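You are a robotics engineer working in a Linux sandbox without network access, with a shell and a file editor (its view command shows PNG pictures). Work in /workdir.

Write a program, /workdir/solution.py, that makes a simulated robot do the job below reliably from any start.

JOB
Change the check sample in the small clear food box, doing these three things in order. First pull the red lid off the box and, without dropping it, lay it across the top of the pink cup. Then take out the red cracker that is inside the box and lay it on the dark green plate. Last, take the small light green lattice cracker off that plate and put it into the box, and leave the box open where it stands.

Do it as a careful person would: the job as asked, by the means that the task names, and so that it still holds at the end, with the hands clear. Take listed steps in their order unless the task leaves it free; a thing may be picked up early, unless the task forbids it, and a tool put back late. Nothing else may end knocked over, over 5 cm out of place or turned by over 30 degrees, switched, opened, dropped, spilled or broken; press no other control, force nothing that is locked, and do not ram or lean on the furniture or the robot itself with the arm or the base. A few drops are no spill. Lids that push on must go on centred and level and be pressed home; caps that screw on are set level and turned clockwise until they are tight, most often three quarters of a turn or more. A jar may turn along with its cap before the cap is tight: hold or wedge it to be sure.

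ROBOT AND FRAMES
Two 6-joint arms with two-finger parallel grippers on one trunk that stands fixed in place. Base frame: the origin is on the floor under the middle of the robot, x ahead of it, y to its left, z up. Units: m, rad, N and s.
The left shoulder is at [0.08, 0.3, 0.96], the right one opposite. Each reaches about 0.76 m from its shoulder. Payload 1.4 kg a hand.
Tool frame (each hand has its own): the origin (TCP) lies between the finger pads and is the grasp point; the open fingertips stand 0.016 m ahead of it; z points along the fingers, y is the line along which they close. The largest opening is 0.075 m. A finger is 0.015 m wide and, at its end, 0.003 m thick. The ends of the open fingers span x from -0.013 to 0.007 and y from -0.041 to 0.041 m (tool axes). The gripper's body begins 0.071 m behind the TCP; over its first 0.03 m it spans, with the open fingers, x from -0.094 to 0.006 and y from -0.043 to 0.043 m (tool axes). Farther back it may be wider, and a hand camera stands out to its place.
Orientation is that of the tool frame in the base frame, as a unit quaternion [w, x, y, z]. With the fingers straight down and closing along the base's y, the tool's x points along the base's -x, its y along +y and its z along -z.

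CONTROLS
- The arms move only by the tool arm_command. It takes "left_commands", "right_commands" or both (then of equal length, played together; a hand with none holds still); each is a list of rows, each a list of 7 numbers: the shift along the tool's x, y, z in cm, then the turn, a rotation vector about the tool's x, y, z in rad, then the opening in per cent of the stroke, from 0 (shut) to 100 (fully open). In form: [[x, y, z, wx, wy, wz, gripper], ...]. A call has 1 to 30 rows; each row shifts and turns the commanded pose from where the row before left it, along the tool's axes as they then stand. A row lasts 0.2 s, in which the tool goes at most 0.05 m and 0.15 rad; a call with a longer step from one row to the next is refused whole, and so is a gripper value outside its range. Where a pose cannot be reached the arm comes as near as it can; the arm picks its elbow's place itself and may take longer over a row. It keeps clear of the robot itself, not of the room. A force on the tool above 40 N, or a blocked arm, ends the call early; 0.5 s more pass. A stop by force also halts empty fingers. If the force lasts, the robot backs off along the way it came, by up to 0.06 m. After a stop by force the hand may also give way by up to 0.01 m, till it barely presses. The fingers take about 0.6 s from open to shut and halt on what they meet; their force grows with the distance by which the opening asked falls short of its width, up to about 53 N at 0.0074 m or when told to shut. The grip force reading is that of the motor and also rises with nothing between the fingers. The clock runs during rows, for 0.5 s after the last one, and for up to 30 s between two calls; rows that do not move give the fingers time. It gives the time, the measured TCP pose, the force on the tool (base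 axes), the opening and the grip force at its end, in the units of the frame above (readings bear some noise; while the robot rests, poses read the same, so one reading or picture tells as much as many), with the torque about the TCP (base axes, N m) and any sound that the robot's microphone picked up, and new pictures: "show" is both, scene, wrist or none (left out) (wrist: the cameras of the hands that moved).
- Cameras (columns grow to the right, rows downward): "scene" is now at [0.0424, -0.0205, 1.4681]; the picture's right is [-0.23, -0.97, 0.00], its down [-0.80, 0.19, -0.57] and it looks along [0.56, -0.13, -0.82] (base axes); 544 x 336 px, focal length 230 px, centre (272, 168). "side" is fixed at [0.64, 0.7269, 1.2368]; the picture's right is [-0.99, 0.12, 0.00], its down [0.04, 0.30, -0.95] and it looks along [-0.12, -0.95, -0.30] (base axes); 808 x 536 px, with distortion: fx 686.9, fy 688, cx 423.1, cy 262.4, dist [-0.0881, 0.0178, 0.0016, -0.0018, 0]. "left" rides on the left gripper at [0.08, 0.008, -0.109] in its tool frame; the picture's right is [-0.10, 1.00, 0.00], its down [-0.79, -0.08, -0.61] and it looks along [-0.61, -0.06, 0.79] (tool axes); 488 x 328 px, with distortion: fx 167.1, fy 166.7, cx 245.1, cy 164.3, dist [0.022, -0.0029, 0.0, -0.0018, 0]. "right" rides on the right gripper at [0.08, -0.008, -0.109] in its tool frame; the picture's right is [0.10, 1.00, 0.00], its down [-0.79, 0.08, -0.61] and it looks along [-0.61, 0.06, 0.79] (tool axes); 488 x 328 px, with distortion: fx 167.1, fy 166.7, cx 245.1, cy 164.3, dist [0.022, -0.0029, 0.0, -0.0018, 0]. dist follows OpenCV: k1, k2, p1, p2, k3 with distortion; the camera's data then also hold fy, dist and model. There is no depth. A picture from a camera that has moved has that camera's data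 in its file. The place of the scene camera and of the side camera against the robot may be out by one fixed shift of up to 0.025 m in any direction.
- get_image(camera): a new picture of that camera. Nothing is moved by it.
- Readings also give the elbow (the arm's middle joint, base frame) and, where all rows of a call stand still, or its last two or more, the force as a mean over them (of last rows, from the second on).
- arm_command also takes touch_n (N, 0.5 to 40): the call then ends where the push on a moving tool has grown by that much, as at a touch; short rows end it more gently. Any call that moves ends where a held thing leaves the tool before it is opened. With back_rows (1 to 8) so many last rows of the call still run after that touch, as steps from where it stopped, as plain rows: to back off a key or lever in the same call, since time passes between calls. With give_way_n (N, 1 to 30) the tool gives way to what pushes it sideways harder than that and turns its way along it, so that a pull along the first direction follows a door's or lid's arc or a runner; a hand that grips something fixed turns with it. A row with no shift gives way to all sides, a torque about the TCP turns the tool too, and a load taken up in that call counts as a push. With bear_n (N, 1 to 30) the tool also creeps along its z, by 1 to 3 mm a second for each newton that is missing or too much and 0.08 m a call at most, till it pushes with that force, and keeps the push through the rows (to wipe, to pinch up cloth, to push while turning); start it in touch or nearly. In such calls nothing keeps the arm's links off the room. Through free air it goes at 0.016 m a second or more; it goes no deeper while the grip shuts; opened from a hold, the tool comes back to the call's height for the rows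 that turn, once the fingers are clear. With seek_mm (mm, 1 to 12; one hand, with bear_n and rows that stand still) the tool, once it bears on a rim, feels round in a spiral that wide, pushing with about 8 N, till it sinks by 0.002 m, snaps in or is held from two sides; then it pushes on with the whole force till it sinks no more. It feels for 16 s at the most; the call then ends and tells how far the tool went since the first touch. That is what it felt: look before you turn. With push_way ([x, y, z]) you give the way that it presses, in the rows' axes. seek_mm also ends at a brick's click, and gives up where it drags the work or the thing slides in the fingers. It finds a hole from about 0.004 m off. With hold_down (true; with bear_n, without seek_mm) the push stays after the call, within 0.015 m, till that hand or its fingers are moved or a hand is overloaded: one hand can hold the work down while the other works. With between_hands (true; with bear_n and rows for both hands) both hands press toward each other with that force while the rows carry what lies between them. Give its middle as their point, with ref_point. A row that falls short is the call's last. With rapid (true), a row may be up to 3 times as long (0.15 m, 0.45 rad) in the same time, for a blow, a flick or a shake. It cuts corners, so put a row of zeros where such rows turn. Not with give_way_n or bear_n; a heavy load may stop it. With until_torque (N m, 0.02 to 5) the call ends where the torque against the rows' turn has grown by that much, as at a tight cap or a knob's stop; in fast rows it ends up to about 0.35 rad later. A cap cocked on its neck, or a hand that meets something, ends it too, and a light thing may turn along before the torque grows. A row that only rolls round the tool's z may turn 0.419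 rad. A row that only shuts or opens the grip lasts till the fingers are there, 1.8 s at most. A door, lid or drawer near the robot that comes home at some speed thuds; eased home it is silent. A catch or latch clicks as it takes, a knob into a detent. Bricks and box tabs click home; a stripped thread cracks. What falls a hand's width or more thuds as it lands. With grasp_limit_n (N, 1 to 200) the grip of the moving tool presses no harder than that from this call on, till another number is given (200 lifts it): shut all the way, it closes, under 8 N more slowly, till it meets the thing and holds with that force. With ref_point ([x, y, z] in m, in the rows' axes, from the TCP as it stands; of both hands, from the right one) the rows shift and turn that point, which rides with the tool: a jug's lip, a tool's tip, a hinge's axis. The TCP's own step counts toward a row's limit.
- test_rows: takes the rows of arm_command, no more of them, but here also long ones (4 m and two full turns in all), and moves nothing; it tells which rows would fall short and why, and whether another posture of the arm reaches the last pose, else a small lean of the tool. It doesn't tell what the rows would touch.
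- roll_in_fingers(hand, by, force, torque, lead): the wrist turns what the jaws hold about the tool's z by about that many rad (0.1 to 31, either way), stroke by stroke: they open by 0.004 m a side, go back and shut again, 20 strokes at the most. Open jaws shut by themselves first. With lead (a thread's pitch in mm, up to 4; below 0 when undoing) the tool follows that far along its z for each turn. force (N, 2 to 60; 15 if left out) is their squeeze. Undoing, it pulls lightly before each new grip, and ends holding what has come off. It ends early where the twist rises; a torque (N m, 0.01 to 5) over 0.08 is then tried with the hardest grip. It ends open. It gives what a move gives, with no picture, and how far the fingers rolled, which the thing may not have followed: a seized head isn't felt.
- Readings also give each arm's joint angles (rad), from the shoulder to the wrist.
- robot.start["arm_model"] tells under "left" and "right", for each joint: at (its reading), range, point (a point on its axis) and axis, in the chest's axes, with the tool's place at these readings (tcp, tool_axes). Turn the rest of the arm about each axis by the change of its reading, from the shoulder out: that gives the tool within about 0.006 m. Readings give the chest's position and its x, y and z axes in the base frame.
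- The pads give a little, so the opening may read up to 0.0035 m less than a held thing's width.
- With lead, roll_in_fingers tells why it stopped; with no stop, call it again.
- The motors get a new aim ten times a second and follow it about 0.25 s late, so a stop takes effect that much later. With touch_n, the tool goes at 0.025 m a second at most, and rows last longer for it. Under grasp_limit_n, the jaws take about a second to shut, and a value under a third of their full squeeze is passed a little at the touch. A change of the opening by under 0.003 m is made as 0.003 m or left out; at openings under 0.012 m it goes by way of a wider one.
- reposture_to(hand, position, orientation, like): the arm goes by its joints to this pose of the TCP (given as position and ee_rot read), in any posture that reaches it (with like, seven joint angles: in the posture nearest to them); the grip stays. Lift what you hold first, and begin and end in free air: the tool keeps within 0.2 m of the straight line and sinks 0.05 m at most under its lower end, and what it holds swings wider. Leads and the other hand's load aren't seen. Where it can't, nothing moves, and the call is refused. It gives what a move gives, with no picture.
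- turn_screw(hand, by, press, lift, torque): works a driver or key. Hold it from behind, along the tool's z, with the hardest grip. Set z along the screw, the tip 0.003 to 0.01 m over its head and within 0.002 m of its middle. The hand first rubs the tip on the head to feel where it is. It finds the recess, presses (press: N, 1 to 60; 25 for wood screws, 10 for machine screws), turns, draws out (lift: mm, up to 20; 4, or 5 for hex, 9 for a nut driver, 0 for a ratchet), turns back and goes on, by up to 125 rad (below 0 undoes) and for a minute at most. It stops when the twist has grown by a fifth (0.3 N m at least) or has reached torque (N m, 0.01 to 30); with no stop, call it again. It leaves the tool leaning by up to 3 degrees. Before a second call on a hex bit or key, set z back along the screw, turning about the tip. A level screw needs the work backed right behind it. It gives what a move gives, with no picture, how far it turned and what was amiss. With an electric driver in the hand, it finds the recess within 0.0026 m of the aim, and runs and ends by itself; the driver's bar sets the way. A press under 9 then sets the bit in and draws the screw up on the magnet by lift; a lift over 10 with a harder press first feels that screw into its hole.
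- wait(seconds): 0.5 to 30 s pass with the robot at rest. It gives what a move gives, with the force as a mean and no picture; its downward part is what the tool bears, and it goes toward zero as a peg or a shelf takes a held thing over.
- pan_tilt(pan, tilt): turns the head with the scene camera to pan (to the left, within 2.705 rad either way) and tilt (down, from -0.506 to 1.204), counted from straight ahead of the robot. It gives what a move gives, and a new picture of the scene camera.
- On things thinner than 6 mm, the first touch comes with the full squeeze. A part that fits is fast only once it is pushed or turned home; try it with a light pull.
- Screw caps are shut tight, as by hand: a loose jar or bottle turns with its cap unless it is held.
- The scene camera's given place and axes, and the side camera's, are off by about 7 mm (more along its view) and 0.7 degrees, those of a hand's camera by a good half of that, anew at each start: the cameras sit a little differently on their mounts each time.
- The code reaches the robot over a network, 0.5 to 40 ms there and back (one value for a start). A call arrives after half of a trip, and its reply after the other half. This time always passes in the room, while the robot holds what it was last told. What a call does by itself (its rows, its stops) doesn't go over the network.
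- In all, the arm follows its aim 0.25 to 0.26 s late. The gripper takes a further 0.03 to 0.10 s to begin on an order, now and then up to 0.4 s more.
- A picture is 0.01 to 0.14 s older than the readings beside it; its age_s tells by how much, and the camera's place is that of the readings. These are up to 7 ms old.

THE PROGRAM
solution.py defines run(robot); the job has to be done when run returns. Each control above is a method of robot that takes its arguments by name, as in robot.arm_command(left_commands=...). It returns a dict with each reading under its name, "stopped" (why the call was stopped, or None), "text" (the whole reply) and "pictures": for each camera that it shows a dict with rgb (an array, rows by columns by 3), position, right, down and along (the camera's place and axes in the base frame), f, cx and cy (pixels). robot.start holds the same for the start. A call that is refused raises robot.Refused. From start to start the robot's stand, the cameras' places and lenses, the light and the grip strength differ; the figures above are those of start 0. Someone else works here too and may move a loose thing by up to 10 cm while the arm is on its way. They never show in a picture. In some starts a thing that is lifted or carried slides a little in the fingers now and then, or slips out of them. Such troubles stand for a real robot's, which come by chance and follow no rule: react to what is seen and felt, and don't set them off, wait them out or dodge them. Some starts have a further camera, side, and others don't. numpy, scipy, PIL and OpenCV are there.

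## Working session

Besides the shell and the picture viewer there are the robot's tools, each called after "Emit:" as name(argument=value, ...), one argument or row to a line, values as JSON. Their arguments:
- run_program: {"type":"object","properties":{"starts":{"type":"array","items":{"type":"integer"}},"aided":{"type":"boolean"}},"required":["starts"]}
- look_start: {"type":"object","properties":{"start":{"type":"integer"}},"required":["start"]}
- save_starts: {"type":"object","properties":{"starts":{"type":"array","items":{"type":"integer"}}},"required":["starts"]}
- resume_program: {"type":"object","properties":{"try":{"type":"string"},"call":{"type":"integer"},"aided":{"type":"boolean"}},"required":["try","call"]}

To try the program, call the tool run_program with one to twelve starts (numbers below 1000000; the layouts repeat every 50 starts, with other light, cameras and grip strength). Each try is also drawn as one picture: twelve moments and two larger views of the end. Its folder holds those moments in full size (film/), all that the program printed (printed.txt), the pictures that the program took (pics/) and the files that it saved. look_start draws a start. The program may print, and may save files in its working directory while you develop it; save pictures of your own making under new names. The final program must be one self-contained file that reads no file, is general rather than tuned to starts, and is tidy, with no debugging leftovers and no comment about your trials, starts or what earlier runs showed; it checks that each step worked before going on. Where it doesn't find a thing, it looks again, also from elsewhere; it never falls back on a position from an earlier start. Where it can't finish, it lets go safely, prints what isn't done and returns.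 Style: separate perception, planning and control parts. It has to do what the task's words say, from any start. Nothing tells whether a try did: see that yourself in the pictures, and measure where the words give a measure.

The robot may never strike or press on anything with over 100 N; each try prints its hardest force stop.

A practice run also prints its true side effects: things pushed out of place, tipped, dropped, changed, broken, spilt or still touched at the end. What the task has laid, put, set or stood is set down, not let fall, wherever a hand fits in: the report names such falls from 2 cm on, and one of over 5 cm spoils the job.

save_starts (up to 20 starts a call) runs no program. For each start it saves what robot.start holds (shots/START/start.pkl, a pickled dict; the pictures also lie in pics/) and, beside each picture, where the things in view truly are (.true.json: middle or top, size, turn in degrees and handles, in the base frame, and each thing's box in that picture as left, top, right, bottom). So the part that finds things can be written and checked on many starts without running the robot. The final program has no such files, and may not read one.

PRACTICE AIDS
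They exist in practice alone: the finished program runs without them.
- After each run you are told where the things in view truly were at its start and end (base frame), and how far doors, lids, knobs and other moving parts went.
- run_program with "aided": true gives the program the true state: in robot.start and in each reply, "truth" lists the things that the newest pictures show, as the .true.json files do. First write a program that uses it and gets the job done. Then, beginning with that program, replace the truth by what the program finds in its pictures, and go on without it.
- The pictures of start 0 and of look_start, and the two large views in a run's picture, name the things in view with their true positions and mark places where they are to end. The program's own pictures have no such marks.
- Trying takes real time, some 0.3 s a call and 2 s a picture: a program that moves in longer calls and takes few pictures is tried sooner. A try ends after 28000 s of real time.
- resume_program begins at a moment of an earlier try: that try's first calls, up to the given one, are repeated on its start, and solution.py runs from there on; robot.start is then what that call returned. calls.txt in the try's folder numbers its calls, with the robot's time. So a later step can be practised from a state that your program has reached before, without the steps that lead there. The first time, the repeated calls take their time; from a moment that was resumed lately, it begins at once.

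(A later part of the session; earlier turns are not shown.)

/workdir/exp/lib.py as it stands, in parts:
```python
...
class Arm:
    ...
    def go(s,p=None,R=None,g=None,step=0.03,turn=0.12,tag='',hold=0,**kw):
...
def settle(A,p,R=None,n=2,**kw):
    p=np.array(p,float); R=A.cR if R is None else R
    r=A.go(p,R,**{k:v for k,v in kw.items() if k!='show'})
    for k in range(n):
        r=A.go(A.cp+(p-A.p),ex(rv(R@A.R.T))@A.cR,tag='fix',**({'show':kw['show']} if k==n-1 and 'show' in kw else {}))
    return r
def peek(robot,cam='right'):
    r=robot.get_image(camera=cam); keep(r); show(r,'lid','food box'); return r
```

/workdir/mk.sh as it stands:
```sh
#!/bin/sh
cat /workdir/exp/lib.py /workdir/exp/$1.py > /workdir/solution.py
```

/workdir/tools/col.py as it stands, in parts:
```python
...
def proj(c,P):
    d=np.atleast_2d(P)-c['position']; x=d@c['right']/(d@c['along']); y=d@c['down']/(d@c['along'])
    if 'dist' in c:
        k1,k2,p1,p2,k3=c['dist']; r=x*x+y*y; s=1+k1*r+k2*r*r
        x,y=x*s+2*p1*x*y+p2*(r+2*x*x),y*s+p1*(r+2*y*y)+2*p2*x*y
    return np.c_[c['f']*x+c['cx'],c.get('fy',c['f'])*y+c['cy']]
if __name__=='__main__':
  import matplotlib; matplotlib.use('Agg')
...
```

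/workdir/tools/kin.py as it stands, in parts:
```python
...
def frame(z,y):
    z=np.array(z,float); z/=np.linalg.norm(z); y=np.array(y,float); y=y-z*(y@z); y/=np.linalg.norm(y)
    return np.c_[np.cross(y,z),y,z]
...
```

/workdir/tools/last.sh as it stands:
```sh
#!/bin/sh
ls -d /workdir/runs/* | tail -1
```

```bash
cd /workdir; python3 - <<'E'
import pickle,numpy as np,cv2,glob
tiles=[]
src=[cv2.imread(f)[:,:,::-1] for f in ['shots/0/pics/000_scene.png','shots/9/pics/000_scene.png','shots/7/pics/000_scene.png','shots/6/pics/000_right.png','runs/013_start6/pics/047_left.png','shots/3/pics/000_right.png']]
for im in src:
    im=cv2.GaussianBlur(np.ascontiguousarray(im),(3,3),0).reshape(-1,3).astype(float)+4
    T=np.full((330,500,3),255,np.uint8)
    for v in np.arange(-1.5,2.1,.5): cv2.line(T,(int((v+1.5)*135),0),(int((v+1.5)*135),330),(220,220,220)); cv2.putText(T,str(v),(int((v+1.5)*135),325),0,.35,(0,0,0))
    for v in np.arange(-1.5,1,.5): cv2.line(T,(0,int((0.8-v)*135)),(500,int((0.8-v)*135)),(220,220,220)); cv2.putText(T,str(v),(0,int((0.8-v)*135)),0,.35,(0,0,0))
    u=np.clip((np.log(im[:,0]/im[:,1])+1.5)*135,0,499).astype(int); v=np.clip((0.8-np.log(im[:,2]/im[:,1]))*135,0,329).astype(int)
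    T[v,u]=np.clip(im[:,::-1],0,255)
    tiles.append(T)
cv2.imwrite('view/a.png',np.vstack([np.hstack(tiles[:3]),np.hstack(tiles[3:])]))
E
```

```text
(no output)
```

View /workdir/view/a.png

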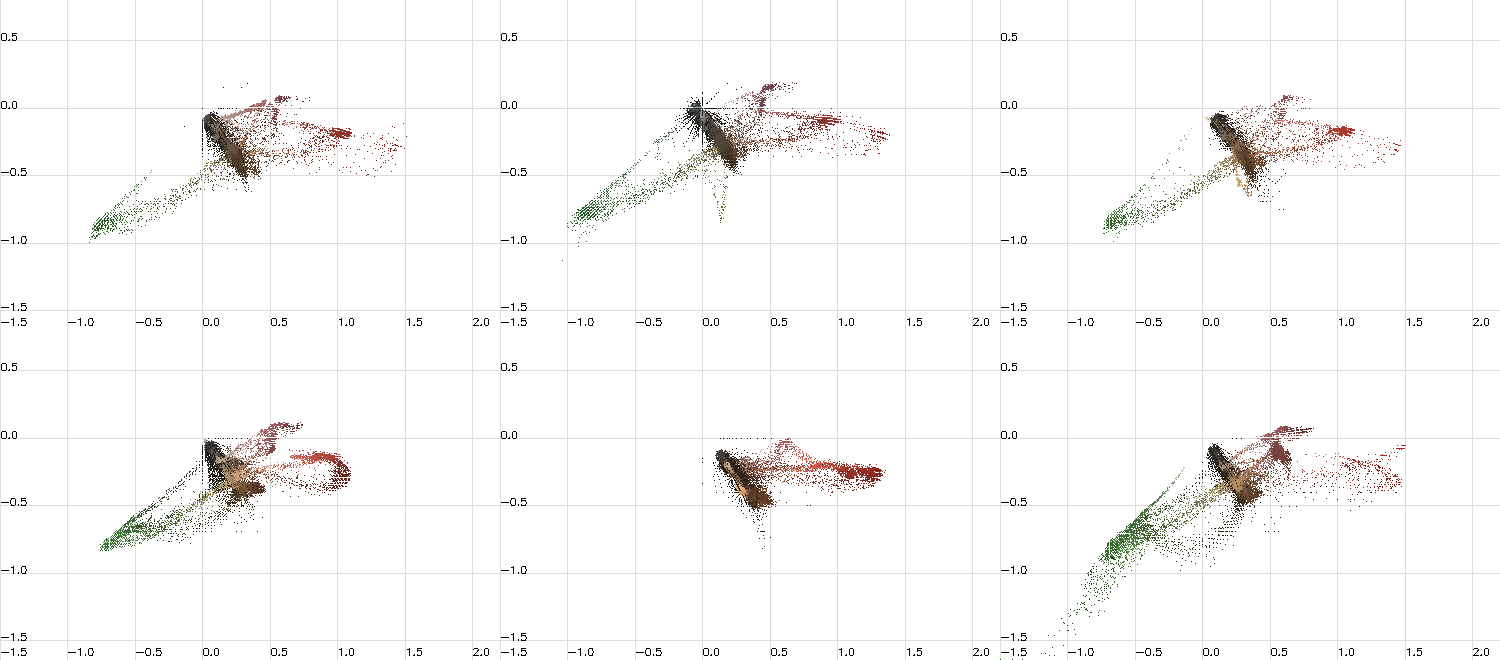

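```bash
cd /workdir; cat > tools/vis.py <<'E'
import numpy as np, cv2, json
from scipy.spatial.transform import Rotation as Ro
from scipy.optimize import least_squares
from scipy.ndimage import map_coordinates
def ex(w): return Ro.from_rotvec(w).as_matrix()
def load(f):
    c=json.load(open(f[:-4]+'.json')); c={k:(np.array(v) if isinstance(v,list) else v) for k,v in c.items()}
    c['rgb']=cv2.imread(f)[:,:,::-1].copy(); return c
class View:
    def __init__(s,c):
        s.c=c; s.rgb=c['rgb'].astype(np.float32); s.t=np.array(c['position'],float)
        u,_,v=np.linalg.svd(np.c_[c['right'],c['down'],c['along']]); s.R=u@v
        s.f=np.array([c['f'],c.get('fy',c['f'])]); s.c0=np.array([c['cx'],c['cy']])-0.5; s.dist=np.array(c.get('dist',np.zeros(5)),float)
        sm=cv2.GaussianBlur(s.rgb,(0,0),0.7)+4
        a=np.log(sm[...,0]/sm[...,1]); b=np.log(sm[...,2]/sm[...,1]); s.val=sm.max(2)
        t=a+0.8*b; ok=(abs(t)<0.3)&(s.val>40)&(s.val<240)
        t=t-np.median(t[ok]); s.t_=t; s.b=b
        s.mask={'red':(t>0.5)&(a-1.8*b>0.85),'pink':(t>0.28)&(a-1.8*b<0.8),'green':(t<-0.55)}
    def pix(s,Pc):
        z=np.maximum(Pc[:,2],1e-3); x=Pc[:,0]/z; y=Pc[:,1]/z; k1,k2,p1,p2,_=s.dist; r=np.minimum(x*x+y*y,5); k=1+k1*r+k2*r*r
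        return np.c_[x*k+2*p1*x*y+p2*(r+2*x*x),y*k+p1*(r+2*y*y)+2*p2*x*y]*s.f+s.c0
def rrect(L,W,r,z,n=3):
    P=[]
    for k,(sx,sy) in enumerate([(1,1),(-1,1),(-1,-1),(1,-1)]):
        for a in np.linspace(0,np.pi/2,n+1)+k*np.pi/2: P.append([sx*(L/2-r)+r*np.cos(a),sy*(W/2-r)+r*np.sin(a),z])
    return np.array(P)
def lid_parts(p):
    L,W,H,r,c,fw,ft,fz0,fz1=p
    body=np.vstack([rrect(L,W,r,-H/2),rrect(L,W,r,H/2-c),rrect(L-2*c,W-2*c,r-c,H/2)])
    fl=[np.array([[s*x,y,z] for x in (L/2-0.0005,L/2+ft) for y in (-fw/2,fw/2) for z in (fz0,fz1)]) for s in (1,-1)]
    return [body]+fl
def ring(r,z,n=32):
    a=np.arange(n)*2*np.pi/n; return np.c_[r*np.cos(a),r*np.sin(a),np.full(n,z)]
def outline(v,parts,gap=4):
    """parts in camera axes -> (part,i,j,f), pixel, normal"""
    hulls=[]
    for P in parts:
        z=np.maximum(P[:,2],1e-3); n=(P[:,:2]/z[:,None]*100).astype(np.float32); h=cv2.convexHull(n,returnPoints=False).ravel(); hulls.append((h,n[h]))
    out=[]; off=0
    for k,P in enumerate(parts):
        h=hulls[k][0]; px=v.pix(P); carry=gap/2
        for i,j in zip(h,np.roll(h,-1)):
            if min(P[i,2],P[j,2])<0.02: continue
            ln=np.linalg.norm(px[j]-px[i]); 
            while carry<ln:
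                f=carry/ln; f=f*P[i,2]/(f*P[i,2]+(1-f)*P[j,2]); carry+=gap
                Q=P[i]*(1-f)+P[j]*f; n=(float(Q[0]/Q[2]*100),float(Q[1]/Q[2]*100))
                if all(m==k or cv2.pointPolygonTest(hulls[m][1],n,True)<-100/v.f[0] for m in range(len(parts))): out.append((off+i,off+j,f))
            carry-=ln
        off+=len(P)
    if not out: return None
    o=np.array(out); i,j,f=o[:,0].astype(int),o[:,1].astype(int),o[:,2:]
    A=np.vstack(parts); Q=A[i]*(1-f)+A[j]*f; px=v.pix(Q); d=v.pix(Q+1e-3*(A[j]-A[i]))-px; d/=np.linalg.norm(d,axis=1)[:,None]
    return i,j,f,px,np.c_[d[:,1],-d[:,0]]
def edges(v,colour,px,nrm,reach):
    s=np.arange(-reach-3,reach+3.1,0.5); X=px[:,None,:]+s[None,:,None]*nrm[:,None,:]; H,W=v.val.shape
    inside=(X[...,0]>1)&(X[...,0]<W-2)&(X[...,1]>1)&(X[...,1]<H-2)
    co=[X[...,1],X[...,0]]
    m=map_coordinates(v.mask[colour].astype(np.float32),co,order=1)>0.5
    rgb=np.stack([map_coordinates(v.rgb[...,k],co,order=1) for k in range(3)],-1)
    res=np.full(len(px),np.nan)
    for n in range(len(px)):
        ks=[k for k in np.flatnonzero(m[n,:-1]&~m[n,1:]) if 5<=k<len(s)-7 and m[n,k-3:k+1].all() and not m[n,k+1:k+6].any() and inside[n,k-5] and inside[n,k+6]]
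        if not ks: continue
        k=min(ks,key=lambda k:abs(s[k])); a=rgb[n,k-5:k-2].mean(0); b=rgb[n,k+4:k+7].mean(0)
        if b.max()<62 and b.max()-b.min()<22: continue
        t=(rgb[n,k-4:k+6]-b)@(a-b)/((a-b)@(a-b)+1e-6)
        res[n]=s[k-4]-0.25+0.5*np.clip(t,0,1).sum()
    return res
def draw(v,px,res,nrm,sc=3):
    im=cv2.resize(v.rgb[...,::-1].astype(np.uint8),None,fx=sc,fy=sc,interpolation=cv2.INTER_CUBIC)
    for p,r,n in zip(px,res,nrm):
        cv2.circle(im,tuple(int(x) for x in (p+.5)*sc),1,(255,255,0) if np.isfinite(r) else (255,0,0),-1)
    return im
E
cat > tools/shape.py <<'E'
import sys; sys.path.insert(0,'/workdir/tools')
from vis import *
np.set_printoptions(precision=4,suppress=True,linewidth=200)
starts=[2,3,10,19,20,25,34,39,48,9,27,14,6,17,21,30,37,53]
V=[View(load(f'shots/{s}/pics/000_side.png')) for s in starts]
B=[np.array([t for t in json.load(open(f'shots/{s}/pics/000_side.true.json'))['things'] if t['name']=='lid'][0]['centre'])*[1,1,0] for s in starts]
sp=np.array([0.17,0.098,0.017,0.022,0.002,0.056,0.002,-0.018,0.005, 0.037,0.1,0.027,0.004, 0.1,0.02,0.017,0.06])
def objs(sp,b):
    return [('red',[P+b+[0,0,0.8595] for P in lid_parts(sp[:9])]),
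      ('pink',[np.vstack([ring(sp[9],sp[10]),ring(sp[11],sp[12]),ring(sp[11]-0.004,0)])+b+[0.16,-0.08,0.8]]),
      ('green',[np.vstack([ring(sp[13],sp[14],48),ring(sp[13],sp[15],48),ring(sp[16],0.0)])+b+[0.01,-0.21,0.8]])]
E=np.zeros((len(V),6))
def cam(v,e,P): return (P-v.t-e[:3])@(ex(e[3:])@v.R)
for it,reach in enumerate([25,15,8,4,3,3]):
    obs=[]
    for k,v in enumerate(V):
        for o,(col,parts) in enumerate(objs(sp,B[k])):
            i,j,f,px,n=outline(v,[cam(v,E[k],P) for P in parts]); r=edges(v,col,px,n,reach); ok=np.isfinite(r)
            obs.append((k,o,i[ok],j[ok],f[ok],(px+r[:,None]*n)[ok],n[ok]))
    sp0=sp.copy()
    def F(x,raw=False):
        s=x[:len(sp)]; e=x[len(sp):].reshape(-1,6); O=[objs(s,b) for b in B]; out=[]
        for k,o,i,j,f,q,n in obs:
            A=np.vstack(O[k][o][1]); out.append(((V[k].pix(cam(V[k],e[k],A[i]*(1-f)+A[j]*f))-q)*n).sum(1))
        if raw: return out
        return np.concatenate(out+[(e/[.01,.01,.01,.015,.015,.015]).ravel()*.3,(s-sp0)*(1e4 if it<2 else 100)])
    x=least_squares(F,np.r_[sp,E.ravel()],loss='soft_l1',f_scale=0.5 if it>1 else 2,max_nfev=6,x_scale=0.01).x; sp=x[:len(sp)]; E=x[len(sp):].reshape(-1,6)
    print(it,sp,np.median(abs(np.concatenate(F(x,True)))))
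print(E.std(0))
ims=[]
for k in (0,5,10,11):
    v=V[k]; PX=[];RS=[];N=[]
    for col,parts in objs(sp,B[k]):
        i,j,f,px,n=outline(v,[cam(v,E[k],P) for P in parts]); PX.append(px); RS.append(edges(v,col,px,n,3)); N.append(n)
    c=(np.vstack(PX).min(0)+np.vstack(PX).max(0))/2*2.3
    im=draw(v,np.vstack(PX),np.concatenate(RS),np.vstack(N),2.3); ims.append(cv2.getRectSubPix(im,(720,460),tuple(map(float,c))))
cv2.imwrite('view/a.png',np.vstack([np.hstack(ims[:2]),np.hstack(ims[2:])]))
E
time python3 tools/shape.py
```

```text
0 [ 0.1654  0.0979  0.0179  0.023   0.0088  0.056  -0.0026 -0.0167  0.005   0.0366  0.099   0.0261  0.004   0.0986  0.0199  0.0199  0.06  ] 1.1191011910201383
1 [ 0.165   0.098   0.0181  0.0231  0.0082  0.0559 -0.0026 -0.0161  0.0051  0.0367  0.0992  0.0268  0.0039  0.0999  0.0195  0.0192  0.0598] 0.7378524492817395
2 [ 0.164   0.0982  0.0178  0.0235  0.0066  0.0557 -0.0026 -0.0144  0.0065  0.0365  0.0995  0.0281  0.0034  0.1003  0.019   0.0197  0.0597] 0.45596097124707
3 [ 0.164   0.097   0.0157  0.0253  0.0011  0.0514 -0.0026 -0.0117  0.0086  0.0363  0.1002  0.0281  0.0021  0.0997  0.0201  0.0207  0.0533] 0.20711818268993265
4 [ 0.1641  0.0965  0.0155  0.0249  0.0001  0.0482 -0.0026 -0.0113  0.0111  0.0363  0.1003  0.028   0.0016  0.0997  0.0202  0.0208  0.0479] 0.18805893438770843
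5 [ 0.1644  0.0966  0.0154  0.0249 -0.      0.0457 -0.0019 -0.0119  0.0091  0.0363  0.1003  0.028   0.0017  0.0996  0.0202  0.0209  0.0424] 0.191296181559984
[0.0094 0.013  0.0046 0.0045 0.0029 0.0045]
real	0m26.395s
user	0m28.872s
sys	0m0.251s
```

View /workdir/view/a.png

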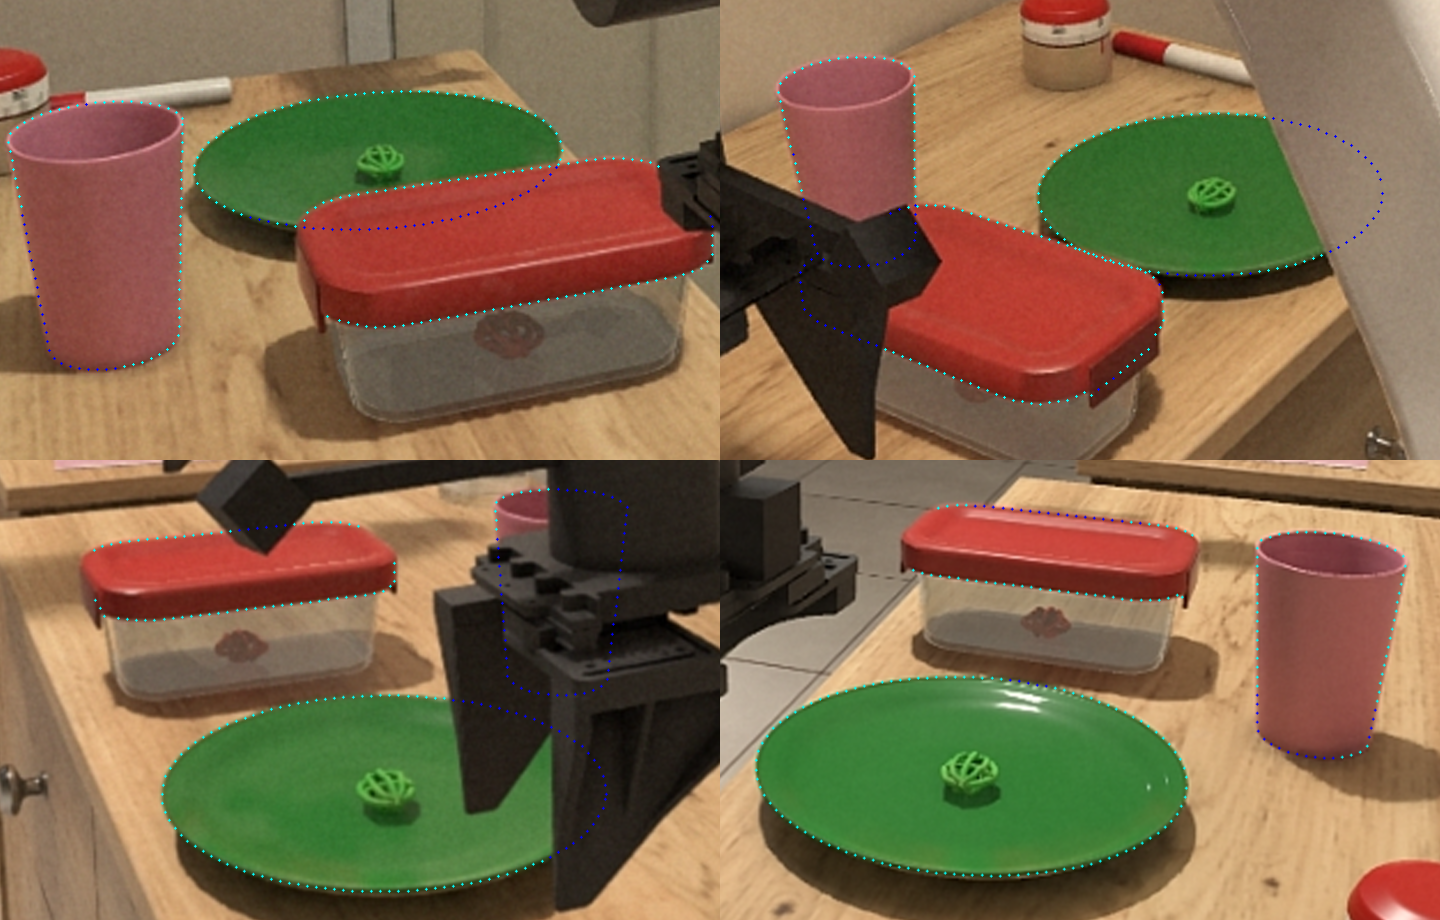

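```bash
cd /workdir; sed -i 's/^sp=np.array.*/sp=np.array([0.165,0.097,0.016,0.025,0.001,0.054,0.002,-0.018,0.005, 0.0363,0.1,0.028,0.002, 0.0997,0.02,0.0195,0.05])/; s/1e4 if it<2 else 100/1e6 if it<3 else 300/; s/\[25,15,8,4,3,3\]/[25,12,5,4,3,3,3]/' tools/shape.py; python3 tools/shape.py | tail -3
cat > tools/pose.py <<'E'
import sys; sys.path.insert(0,'/workdir/tools')
from vis import *
np.set_printoptions(precision=4,suppress=True,linewidth=200)
LID=lid_parts([0.165,0.097,0.016,0.025,0.001,0.054,0.002,-0.018,0.005])
CUP=[np.vstack([ring(.0363,.1),ring(.028,.002)])]
PLATE=[np.vstack([ring(.0997,.02,48),ring(.05,0)])]
def fit(v,objs,e=None,reaches=(25,15,8,4,3)):
    e=np.zeros(6) if e is None else e
    cam=lambda e,P:(P-v.t-e[:3])@(ex(e[3:])@v.R)
    for reach in reaches:
        obs=[]; dr=[]
        for col,parts in objs:
            o=outline(v,[cam(e,P) for P in parts],3)
            if o is None: continue
            i,j,f,px,n=o; r=edges(v,col,px,n,reach); ok=np.isfinite(r); A=np.vstack(parts)
            obs.append(((A[i]*(1-f)+A[j]*f)[ok],(px+r[:,None]*n)[ok],n[ok])); dr.append((px,r,n))
        P,q,n=[np.vstack(a) for a in zip(*obs)]
        F=lambda e:np.r_[((v.pix(cam(e,P))-q)*n).sum(1),e/[.012,.012,.012,.06,.06,.06]*.5]
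        e=least_squares(F,e,loss='cauchy',f_scale=max(0.5,reach/6),x_scale=0.01).x
    return e,np.median(abs(F(e)[:-6])),len(P),[np.concatenate(a) for a in zip(*dr)]
def scene(lid,yaw=0,b0=None):
    b0=np.array(lid[:2] if b0 is None else b0)
    return [('red',[P@ex([0,0,np.radians(yaw)]).T+[lid[0],lid[1],0.8595] for P in LID]),('pink',[CUP[0]+[*(b0+[.16,-.08]),.8]]),('green',[PLATE[0]+[*(b0+[.01,-.21]),.8]])]
if __name__=='__main__':
    ims=[]
    for f,lid,yaw in [('runs/009_start6/pics/015_left.png',(.5,.03),0),('runs/009_start6/pics/014_right.png',(.5,.03),0),('runs/010_start6/pics/022_right.png',(.5,.03),0),('runs/006_start6/pics/010_right.png',(.5,.03),0),('shots/6/pics/000_left.png',(.5,.03),0),('shots/6/pics/000_right.png',(.5,.03),0)]:
        v=View(load(f)); e,m,n,d=fit(v,scene(lid,yaw,(.5,.03)))
        s=1 if 'left' in f else -1
        ax=np.array([[-0.1*s,1,0],[-.79,-.08*s,-.61],[-.61,-.06*s,.79]]); tcp=-ax@[.08,.008*s,-.109]
        print(f,'cam shift',e[:3]*1e3,'rot',np.degrees(e[3:]),'tcp shift',(e[:3]+ex(e[3:])@v.R@tcp-v.R@tcp)*1e3,round(m,2),n)
        ims.append(draw(v,*d,1.2))
    cv2.imwrite('view/a.png',np.vstack([np.hstack(ims[:3]),np.hstack(ims[3:])]))
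E
python3 tools/pose.py
```

```text
5 [ 0.1675  0.0963  0.0157  0.0276  0.0001  0.0519 -0.0013 -0.0167  0.0075  0.0363  0.1003  0.0281  0.0016  0.0997  0.0208  0.0201  0.0459] 0.1893757298034774
6 [ 0.1667  0.0964  0.0156  0.0268  0.0001  0.0513  0.     -0.0159  0.0075  0.0363  0.1003  0.0281  0.0015  0.0997  0.0208  0.0201  0.0447] 0.18726709030114624
[0.0099 0.0127 0.0042 0.0039 0.0029 0.0045]
runs/009_start6/pics/015_left.png cam shift [-11.9105   3.811   -8.724 ] rot [ 2.5944 -3.4896  0.7994] tcp shift [-9.9891  5.7207 -6.6235] 0.29 111
runs/009_start6/pics/014_right.png cam shift [  9.3605 -12.1445  -6.913 ] rot [-2.9947  1.3718  2.1207] tcp shift [ 10.2653  -4.677  -10.4658] 0.14 71
runs/010_start6/pics/022_right.png cam shift [  9.078  -18.6453  -9.5218] rot [-4.2459  0.9742  3.4546] tcp shift [  9.2213  -7.1004 -12.6013] 0.19 51
runs/006_start6/pics/010_right.png cam shift [  0.2897 -16.1168  -2.5176] rot [-1.6242  2.8586  1.9016] tcp shift [ -1.1604 -12.334   -9.4427] 0.27 161
shots/6/pics/000_left.png cam shift [-15.5284   4.4392   5.4232] rot [ 1.946  -0.2167 -3.4827] tcp shift [-15.6103   3.2256   5.4529] 0.37 147
shots/6/pics/000_right.png cam shift [ 6.552  -3.7176  0.5775] rot [ 2.5545  1.8356 -0.0131] tcp shift [ 3.0456  1.1472 -1.4941] 0.2 191
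```

View /workdir/view/a.png

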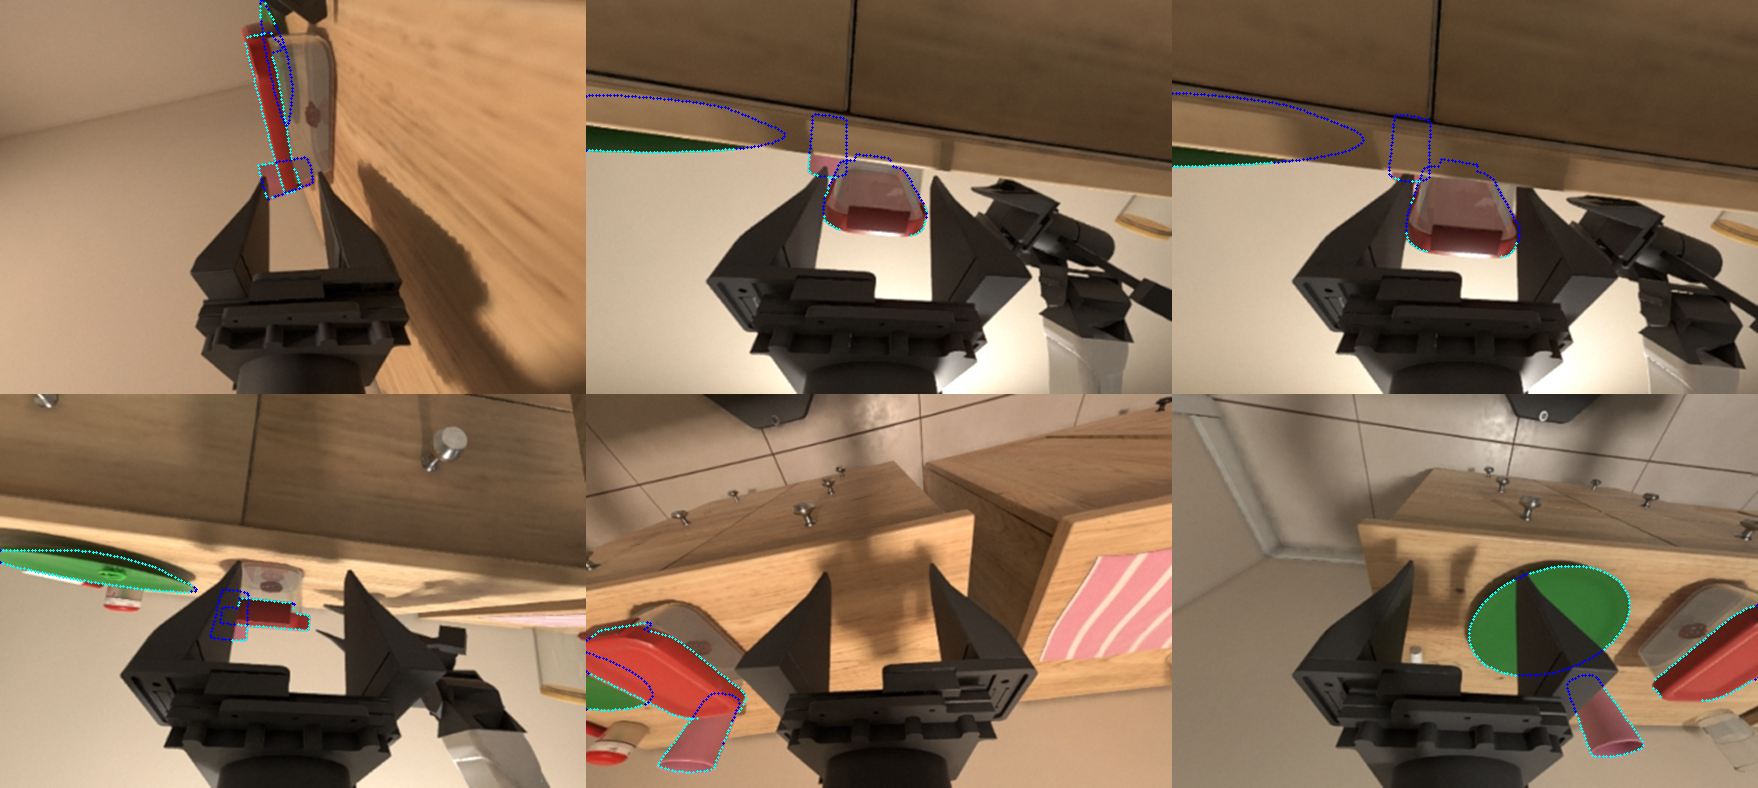

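```bash
cd /workdir; cat > exp/e11.py <<'E'
def run(robot):
    L=Arm(robot,'left'); Rr=Arm(robot,'right')
    O=ex([0.03,0,-0.035])@frame((1,0,-.12),(0,1,0))
    settle(Rr,[0.40,0.0345,0.824],O,n=1); peek(robot)
    for k in range(4):
        Rr.go(Rr.cp+[0.010,0,0],step=0.003); peek(robot,'right' if k<2 else 'left')
    for n in (3,12,30):
        Rr.go(g=0,hold=3,grasp_limit_n=n); peek(robot,'left')
    peek(robot,'side')
E
./mk.sh e11; cat > tools/pr.sh <<'E'
#!/bin/sh
R=$(/workdir/tools/last.sh); grep -E "^\[|^   |^=|ound" $R/printed.txt | grep -v "food box" | cut -c1-220
E
chmod +x tools/pr.sh
```

```text
(no output)
```

Emit:
resume_program(
  try="runs/009_start6",
  call=14,
  aided=true,
)

```text
start 6: the program ran to its end; ended at 29 s after 18 calls; force stops 0; side effects: none; picture: runs/015_start6/film.png
truly, at the start (base frame, m): food box middle [0.5, 0.03, 0.83], turned 0.0 degrees; cracker middle [0.5, 0.03, 0.812], turned -90.0 degrees; side plate middle [0.51, -0.18, 0.81], turned -90.0 degrees; cracker middle [0.51, -0.18, 0.814], turned -90.0 degrees; marker pen middle [0.63, -0.351, 0.808], turned -90.0 degrees; lid middle [0.5, 0.03, 0.859], turned 0.0 degrees; marker cap middle [0.682, -0.351, 0.809], turned -90.0 degrees; top right chest drawer middle [0.554, -0.194, 0.644], slid to 0.0 (shut 0.0, open 0.343); top left chest drawer middle [0.554, 0.194, 0.644], slid to 0.0 (shut 0.0, open 0.343); dial middle [0.71, -0.3, 0.848], turned to 0.0 degrees (shut 0.0, open 355.0); kitchen timer middle [0.71, -0.3, 0.817], turned -90.0 degrees; plastic cup middle [0.66, -0.05, 0.85], turned -90.0 degrees; tumbler middle [0.78, 0.33, 0.846], turned -90.0 degrees; dish cloth middle [0.582, 0.638, 0.801], its own corners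 [[0.478, 0.747, 0.801], [0.472, 0.54, 0.801], [0.681, 0.533, 0.801], [0.686, 0.74, 0.802]], 100% lying open
truly, at the end (base frame, m): food box middle [0.542, 0.029, 0.83], turned 0.0 degrees; cracker middle [0.536, 0.029, 0.812], turned -90.0 degrees; side plate middle [0.51, -0.18, 0.81], turned -90.0 degrees; cracker middle [0.51, -0.18, 0.814], turned -90.0 degrees; lid middle [0.542, 0.029, 0.859], turned 0.0 degrees; plastic cup middle [0.66, -0.05, 0.85], turned -90.0 degrees; top left chest drawer middle [0.554, 0.194, 0.644], slid to 0.0 (shut 0.0, open 0.343); top right chest drawer middle [0.554, -0.194, 0.644], slid to 0.0 (shut 0.0, open 0.343); tumbler middle [0.78, 0.33, 0.846], turned -90.0 degrees; marker pen middle [0.63, -0.351, 0.808], turned -90.0 degrees; kitchen timer middle [0.71, -0.3, 0.817], turned -90.0 degrees; dial middle [0.71, -0.3, 0.848], turned to 0.0 degrees (shut 0.0, open 355.0); middle left chest drawer middle [0.554, 0.194, 0.419], slid to 0.0 (shut 0.0, open 0.343); marker cap middle [0.682, -0.351, 0.809], turned -90.0 degrees
truly, parts that move: top right chest drawer slides from 0 (shut) to 343 (open) mm: 0 at the start, 0 to 0 on the way, 0 at the end; top left chest drawer slides from 0 (shut) to 343 (open) mm: 0 at the start, 0 to 0 on the way, 0 at the end; dial turns from 0 (shut) to 355 (open) degrees: 0 at the start, 0 to 0 on the way, 0 at the end; middle left chest drawer slides from 0 (shut) to 343 (open) mm: 0 at the start, 0 to 0 on the way, 0 at the end
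824 ] got [0.4    0.0351 0.824 ] d(mm) [0.  0.6 0. ] rot [-0.2  0.2  0.5] F [-2.5 -2.8  4.6] w 0.075 gf 0.1 stop None
[2] right fix t=15.2 cmd [0.4    0.0339 0.824 ] got [0.4002 0.0349 0.8243] d(mm) [0.2 1.  0.3] rot [-0.2  0.3  0.4] F [-1.  -2.5  2.5] w 0.075 gf 0.1 stop None
      lid [0.5, 0.03, 0.859] yaw 0.0 tilt 0 [0.851, 0.868]
      food box [0.5, 0.03, 0.83] yaw 0.0 tilt 0 [0.8, 0.861]
[4] right  t=16.6 cmd [0.41   0.0339 0.824 ] got [0.41   0.0333 0.8247] d(mm) [-0.  -0.6  0.7] rot [-0.1  0.1 -0.5] F [-1.5 -2.   2.2] w 0.075 gf 0.1 stop None
      lid [0.5, 0.03, 0.859] yaw 0.0 tilt 0 [0.851, 0.868]
      food box [0.5, 0.03, 0.83] yaw 0.0 tilt 0 [0.8, 0.861]
[6] right  t=17.9 cmd [0.42   0.0339 0.824 ] got [0.4207 0.0343 0.8265] d(mm) [0.7 0.4 2.5] rot [ 0.4 -0.2 -0.4] F [-1.5 -2.   3.2] w 0.075 gf 0.1 stop None
      lid [0.5, 0.03, 0.859] yaw 0.0 tilt 0 [0.851, 0.868]
      food box [0.5, 0.03, 0.83] yaw 0.0 tilt 0 [0.8, 0.861]
[8] right  t=19.2 cmd [0.43   0.0339 0.824 ] got [0.4297 0.0342 0.8264] d(mm) [-0.3  0.3  2.4] rot [ 0.4 -0.2 -0.3] F [-2.1 -2.8  1.3] w 0.075 gf 0.0 stop None
      lid [0.509, 0.03, 0.859] yaw 0.0 tilt 0 [0.851, 0.868]
      food box [0.509, 0.03, 0.83] yaw 0.0 tilt 0 [0.8, 0.861]
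[10] right  t=20.5 cmd [0.44   0.0339 0.824 ] got [0.441  0.0344 0.8269] d(mm) [1.  0.5 2.9] rot [ 0.4 -0.2 -0.4] F [-2.6 -2.4  2.5] w 0.075 gf 0.0 stop None
      lid [0.52, 0.03, 0.859] yaw 0.0 tilt 0 [0.851, 0.868]
      food box [0.52, 0.03, 0.83] yaw 0.0 tilt 0 [0.8, 0.861]
[12] right  t=26.4 cmd [0.44   0.0339 0.824 ] got [0.441  0.0336 0.8245] d(mm) [ 1.  -0.3  0.5] rot [-0.4 -0.  -0.2] F [-2.4 -1.5  2.1] w 0.0 gf 7.7 stop None
      lid [0.542, 0.029, 0.859] yaw 0.0 tilt 0 [0.851, 0.868]
      food box [0.542, 0.029, 0.83] yaw 0.0 tilt 0 [0.8, 0.861]
[14] right  t=27.8 cmd [0.44   0.0339 0.824 ] got [0.4411 0.0336 0.8245] d(mm) [ 1.1 -0.3  0.5] rot [-0.3 -0.  -0.2] F [-1.8 -2.   2.2] w 0.0 gf 7.2 stop None
      lid [0.542, 0.029, 0.859] yaw 0.0 tilt 0 [0.851, 0.868]
      food box [0.542, 0.029, 0.83] yaw 0.0 tilt 0 [0.8, 0.861]
[16] right  t=29.1 cmd [0.44   0.0339 0.824 ] got [0.4411 0.0336 0.8245] d(mm) [ 1.1 -0.3  0.5] rot [-0.3 -0.1 -0.1] F [-1.2 -1.5  2. ] w 0.0 gf 7.6 stop None
      lid [0.542, 0.029, 0.859] yaw 0.0 tilt 0 [0.851, 0.868]
      food box [0.542, 0.029, 0.83] yaw 0.0 tilt 0 [0.8, 0.861]
      lid [0.542, 0.029, 0.859] yaw 0.0 tilt 0 [0.851, 0.868]
      food box [0.542, 0.029, 0.83] yaw 0.0 tilt 0 [0.8, 0.861]
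```

```bash
cd /workdir && ls && cat exp/lib.py && cat mk.sh && ls exp runs tools && cat tools/pr.sh tools/last.sh
```

```text
exp
mk.sh
pics
runs
shots
solution.py
start0
tools
view
import numpy as np, cv2, pickle
from scipy.spatial.transform import Rotation as Ro
np.set_printoptions(precision=4,suppress=True,linewidth=200)
def frame(z,y):
    z=np.array(z,float); z/=np.linalg.norm(z); y=np.array(y,float); y=y-z*(y@z); y/=np.linalg.norm(y)
    return np.c_[np.cross(y,z),y,z]
def qR(q): return Ro.from_quat([q[1],q[2],q[3],q[0]]).as_matrix()
def rv(R): return Ro.from_matrix(R).as_rotvec()
def ex(w): return Ro.from_rotvec(w).as_matrix()
LOG=[]
def keep(r):
    LOG.append({k:v for k,v in r.items() if k!='pictures'}|{'pictures':{c:{a:b for a,b in p.items() if a!='rgb'} for c,p in (r.get('pictures') or {}).items()}})
    pickle.dump(LOG,open('log.pkl','wb'))
def thing(r,name):
    t=r.get('truth')
    if isinstance(t,dict): t=t.get('things',t)
    return [x for x in (t or []) if x['name']==name]
class Arm:
    def __init__(s,robot,h):
        s.robot=robot; s.h=h; s.take(robot.start); s.cp=s.p.copy(); s.cR=s.R.copy(); s.g=min(100,s.w/0.075*100)
    def take(s,r):
        h=s.h; s.r=r
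        s.p=np.array(r[h+'_position']); s.R=qR(r[h+'_ee_rot']); s.F=np.array(r[h+'_contact_force']); s.w=r[h+'_width']; s.q=np.array(r[h+'_joint angles']); s.gf=r[h+'_gripper_force']
    def rows(s,p,R,g,step,turn,n=None):
        d=p-s.cp; w=rv(s.cR.T@R)
        n=n or max(1,int(np.ceil(max(np.linalg.norm(d)/step,np.linalg.norm(w)/turn)-1e-9)))
        out=[]; Q=s.cR.copy()
        for k in range(n):
            out.append([*(Q.T@d/n*100),*(w/n),g]); Q=Q@ex(w/n)
        return [[float(v) for v in r] for r in out]
    def go(s,p=None,R=None,g=None,step=0.03,turn=0.12,tag='',hold=0,**kw):
        p=s.cp if p is None else np.array(p,float); R=s.cR if R is None else R
        if g is not None: s.g=g
        rows=s.rows(p,R,s.g,step,turn)+[[0,0,0,0,0,0,s.g]]*hold
        while rows:
            k2=dict(kw)
            if len(rows)>30: k2.pop('show',None)
            r=s.robot.arm_command(**{s.h+'_commands':rows[:30]},**k2); rows=rows[30:]
            s.take(r); keep(r)
            if r['stopped']: break
        s.cp=p.copy(); s.cR=R.copy()
        print(f"[{len(LOG)}] {s.h} {tag} t={r['time_s']} cmd {p} got {s.p} d(mm) {np.round((s.p-p)*1e3,1)} rot {np.round(np.degrees(rv(s.R@R.T)),1)} F {s.F} w {s.w} gf {s.gf} stop {r['stopped']}")
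        if r['stopped']: s.cp=s.p.copy(); s.cR=s.R.copy(); print(r['text'])
        return r
def show(r,*names):
    for n in names:
        for t in thing(r,n): print('     ',n,t['centre'],'yaw',t.get('yaw'),'tilt',t.get('tilt'),t.get('foot_top_z'))
def settle(A,p,R=None,n=2,**kw):
    p=np.array(p,float); R=A.cR if R is None else R
    r=A.go(p,R,**{k:v for k,v in kw.items() if k!='show'})
    for k in range(n):
        r=A.go(A.cp+(p-A.p),ex(rv(R@A.R.T))@A.cR,tag='fix',**({'show':kw['show']} if k==n-1 and 'show' in kw else {}))
    return r
def peek(robot,cam='right'):
    r=robot.get_image(camera=cam); keep(r); show(r,'lid','food box'); return r
#!/bin/sh
cat /workdir/exp/lib.py /workdir/exp/$1.py > /workdir/solution.py
exp:
e1.py
e10.py
e11.py
e2.py
e3.py
e4.py
e5.py
e6.py
e7.py
e8.py
e9.py
lib.py

runs:
004_start3
005_start0
006_start6
007_start6
008_start6
009_start6
010_start6
011_start6
012_start6
013_start6
014_start6
015_start6

tools:
col.py
kin.py
last.sh
mont.py
pose.py
pr.sh
shape.py
tab.py
vis.py
#!/bin/sh
R=$(/workdir/tools/last.sh); grep -E "^\[|^   |^=|ound" $R/printed.txt | grep -v "food box" | cut -c1-220
#!/bin/sh
ls -d /workdir/runs/* | tail -1
```

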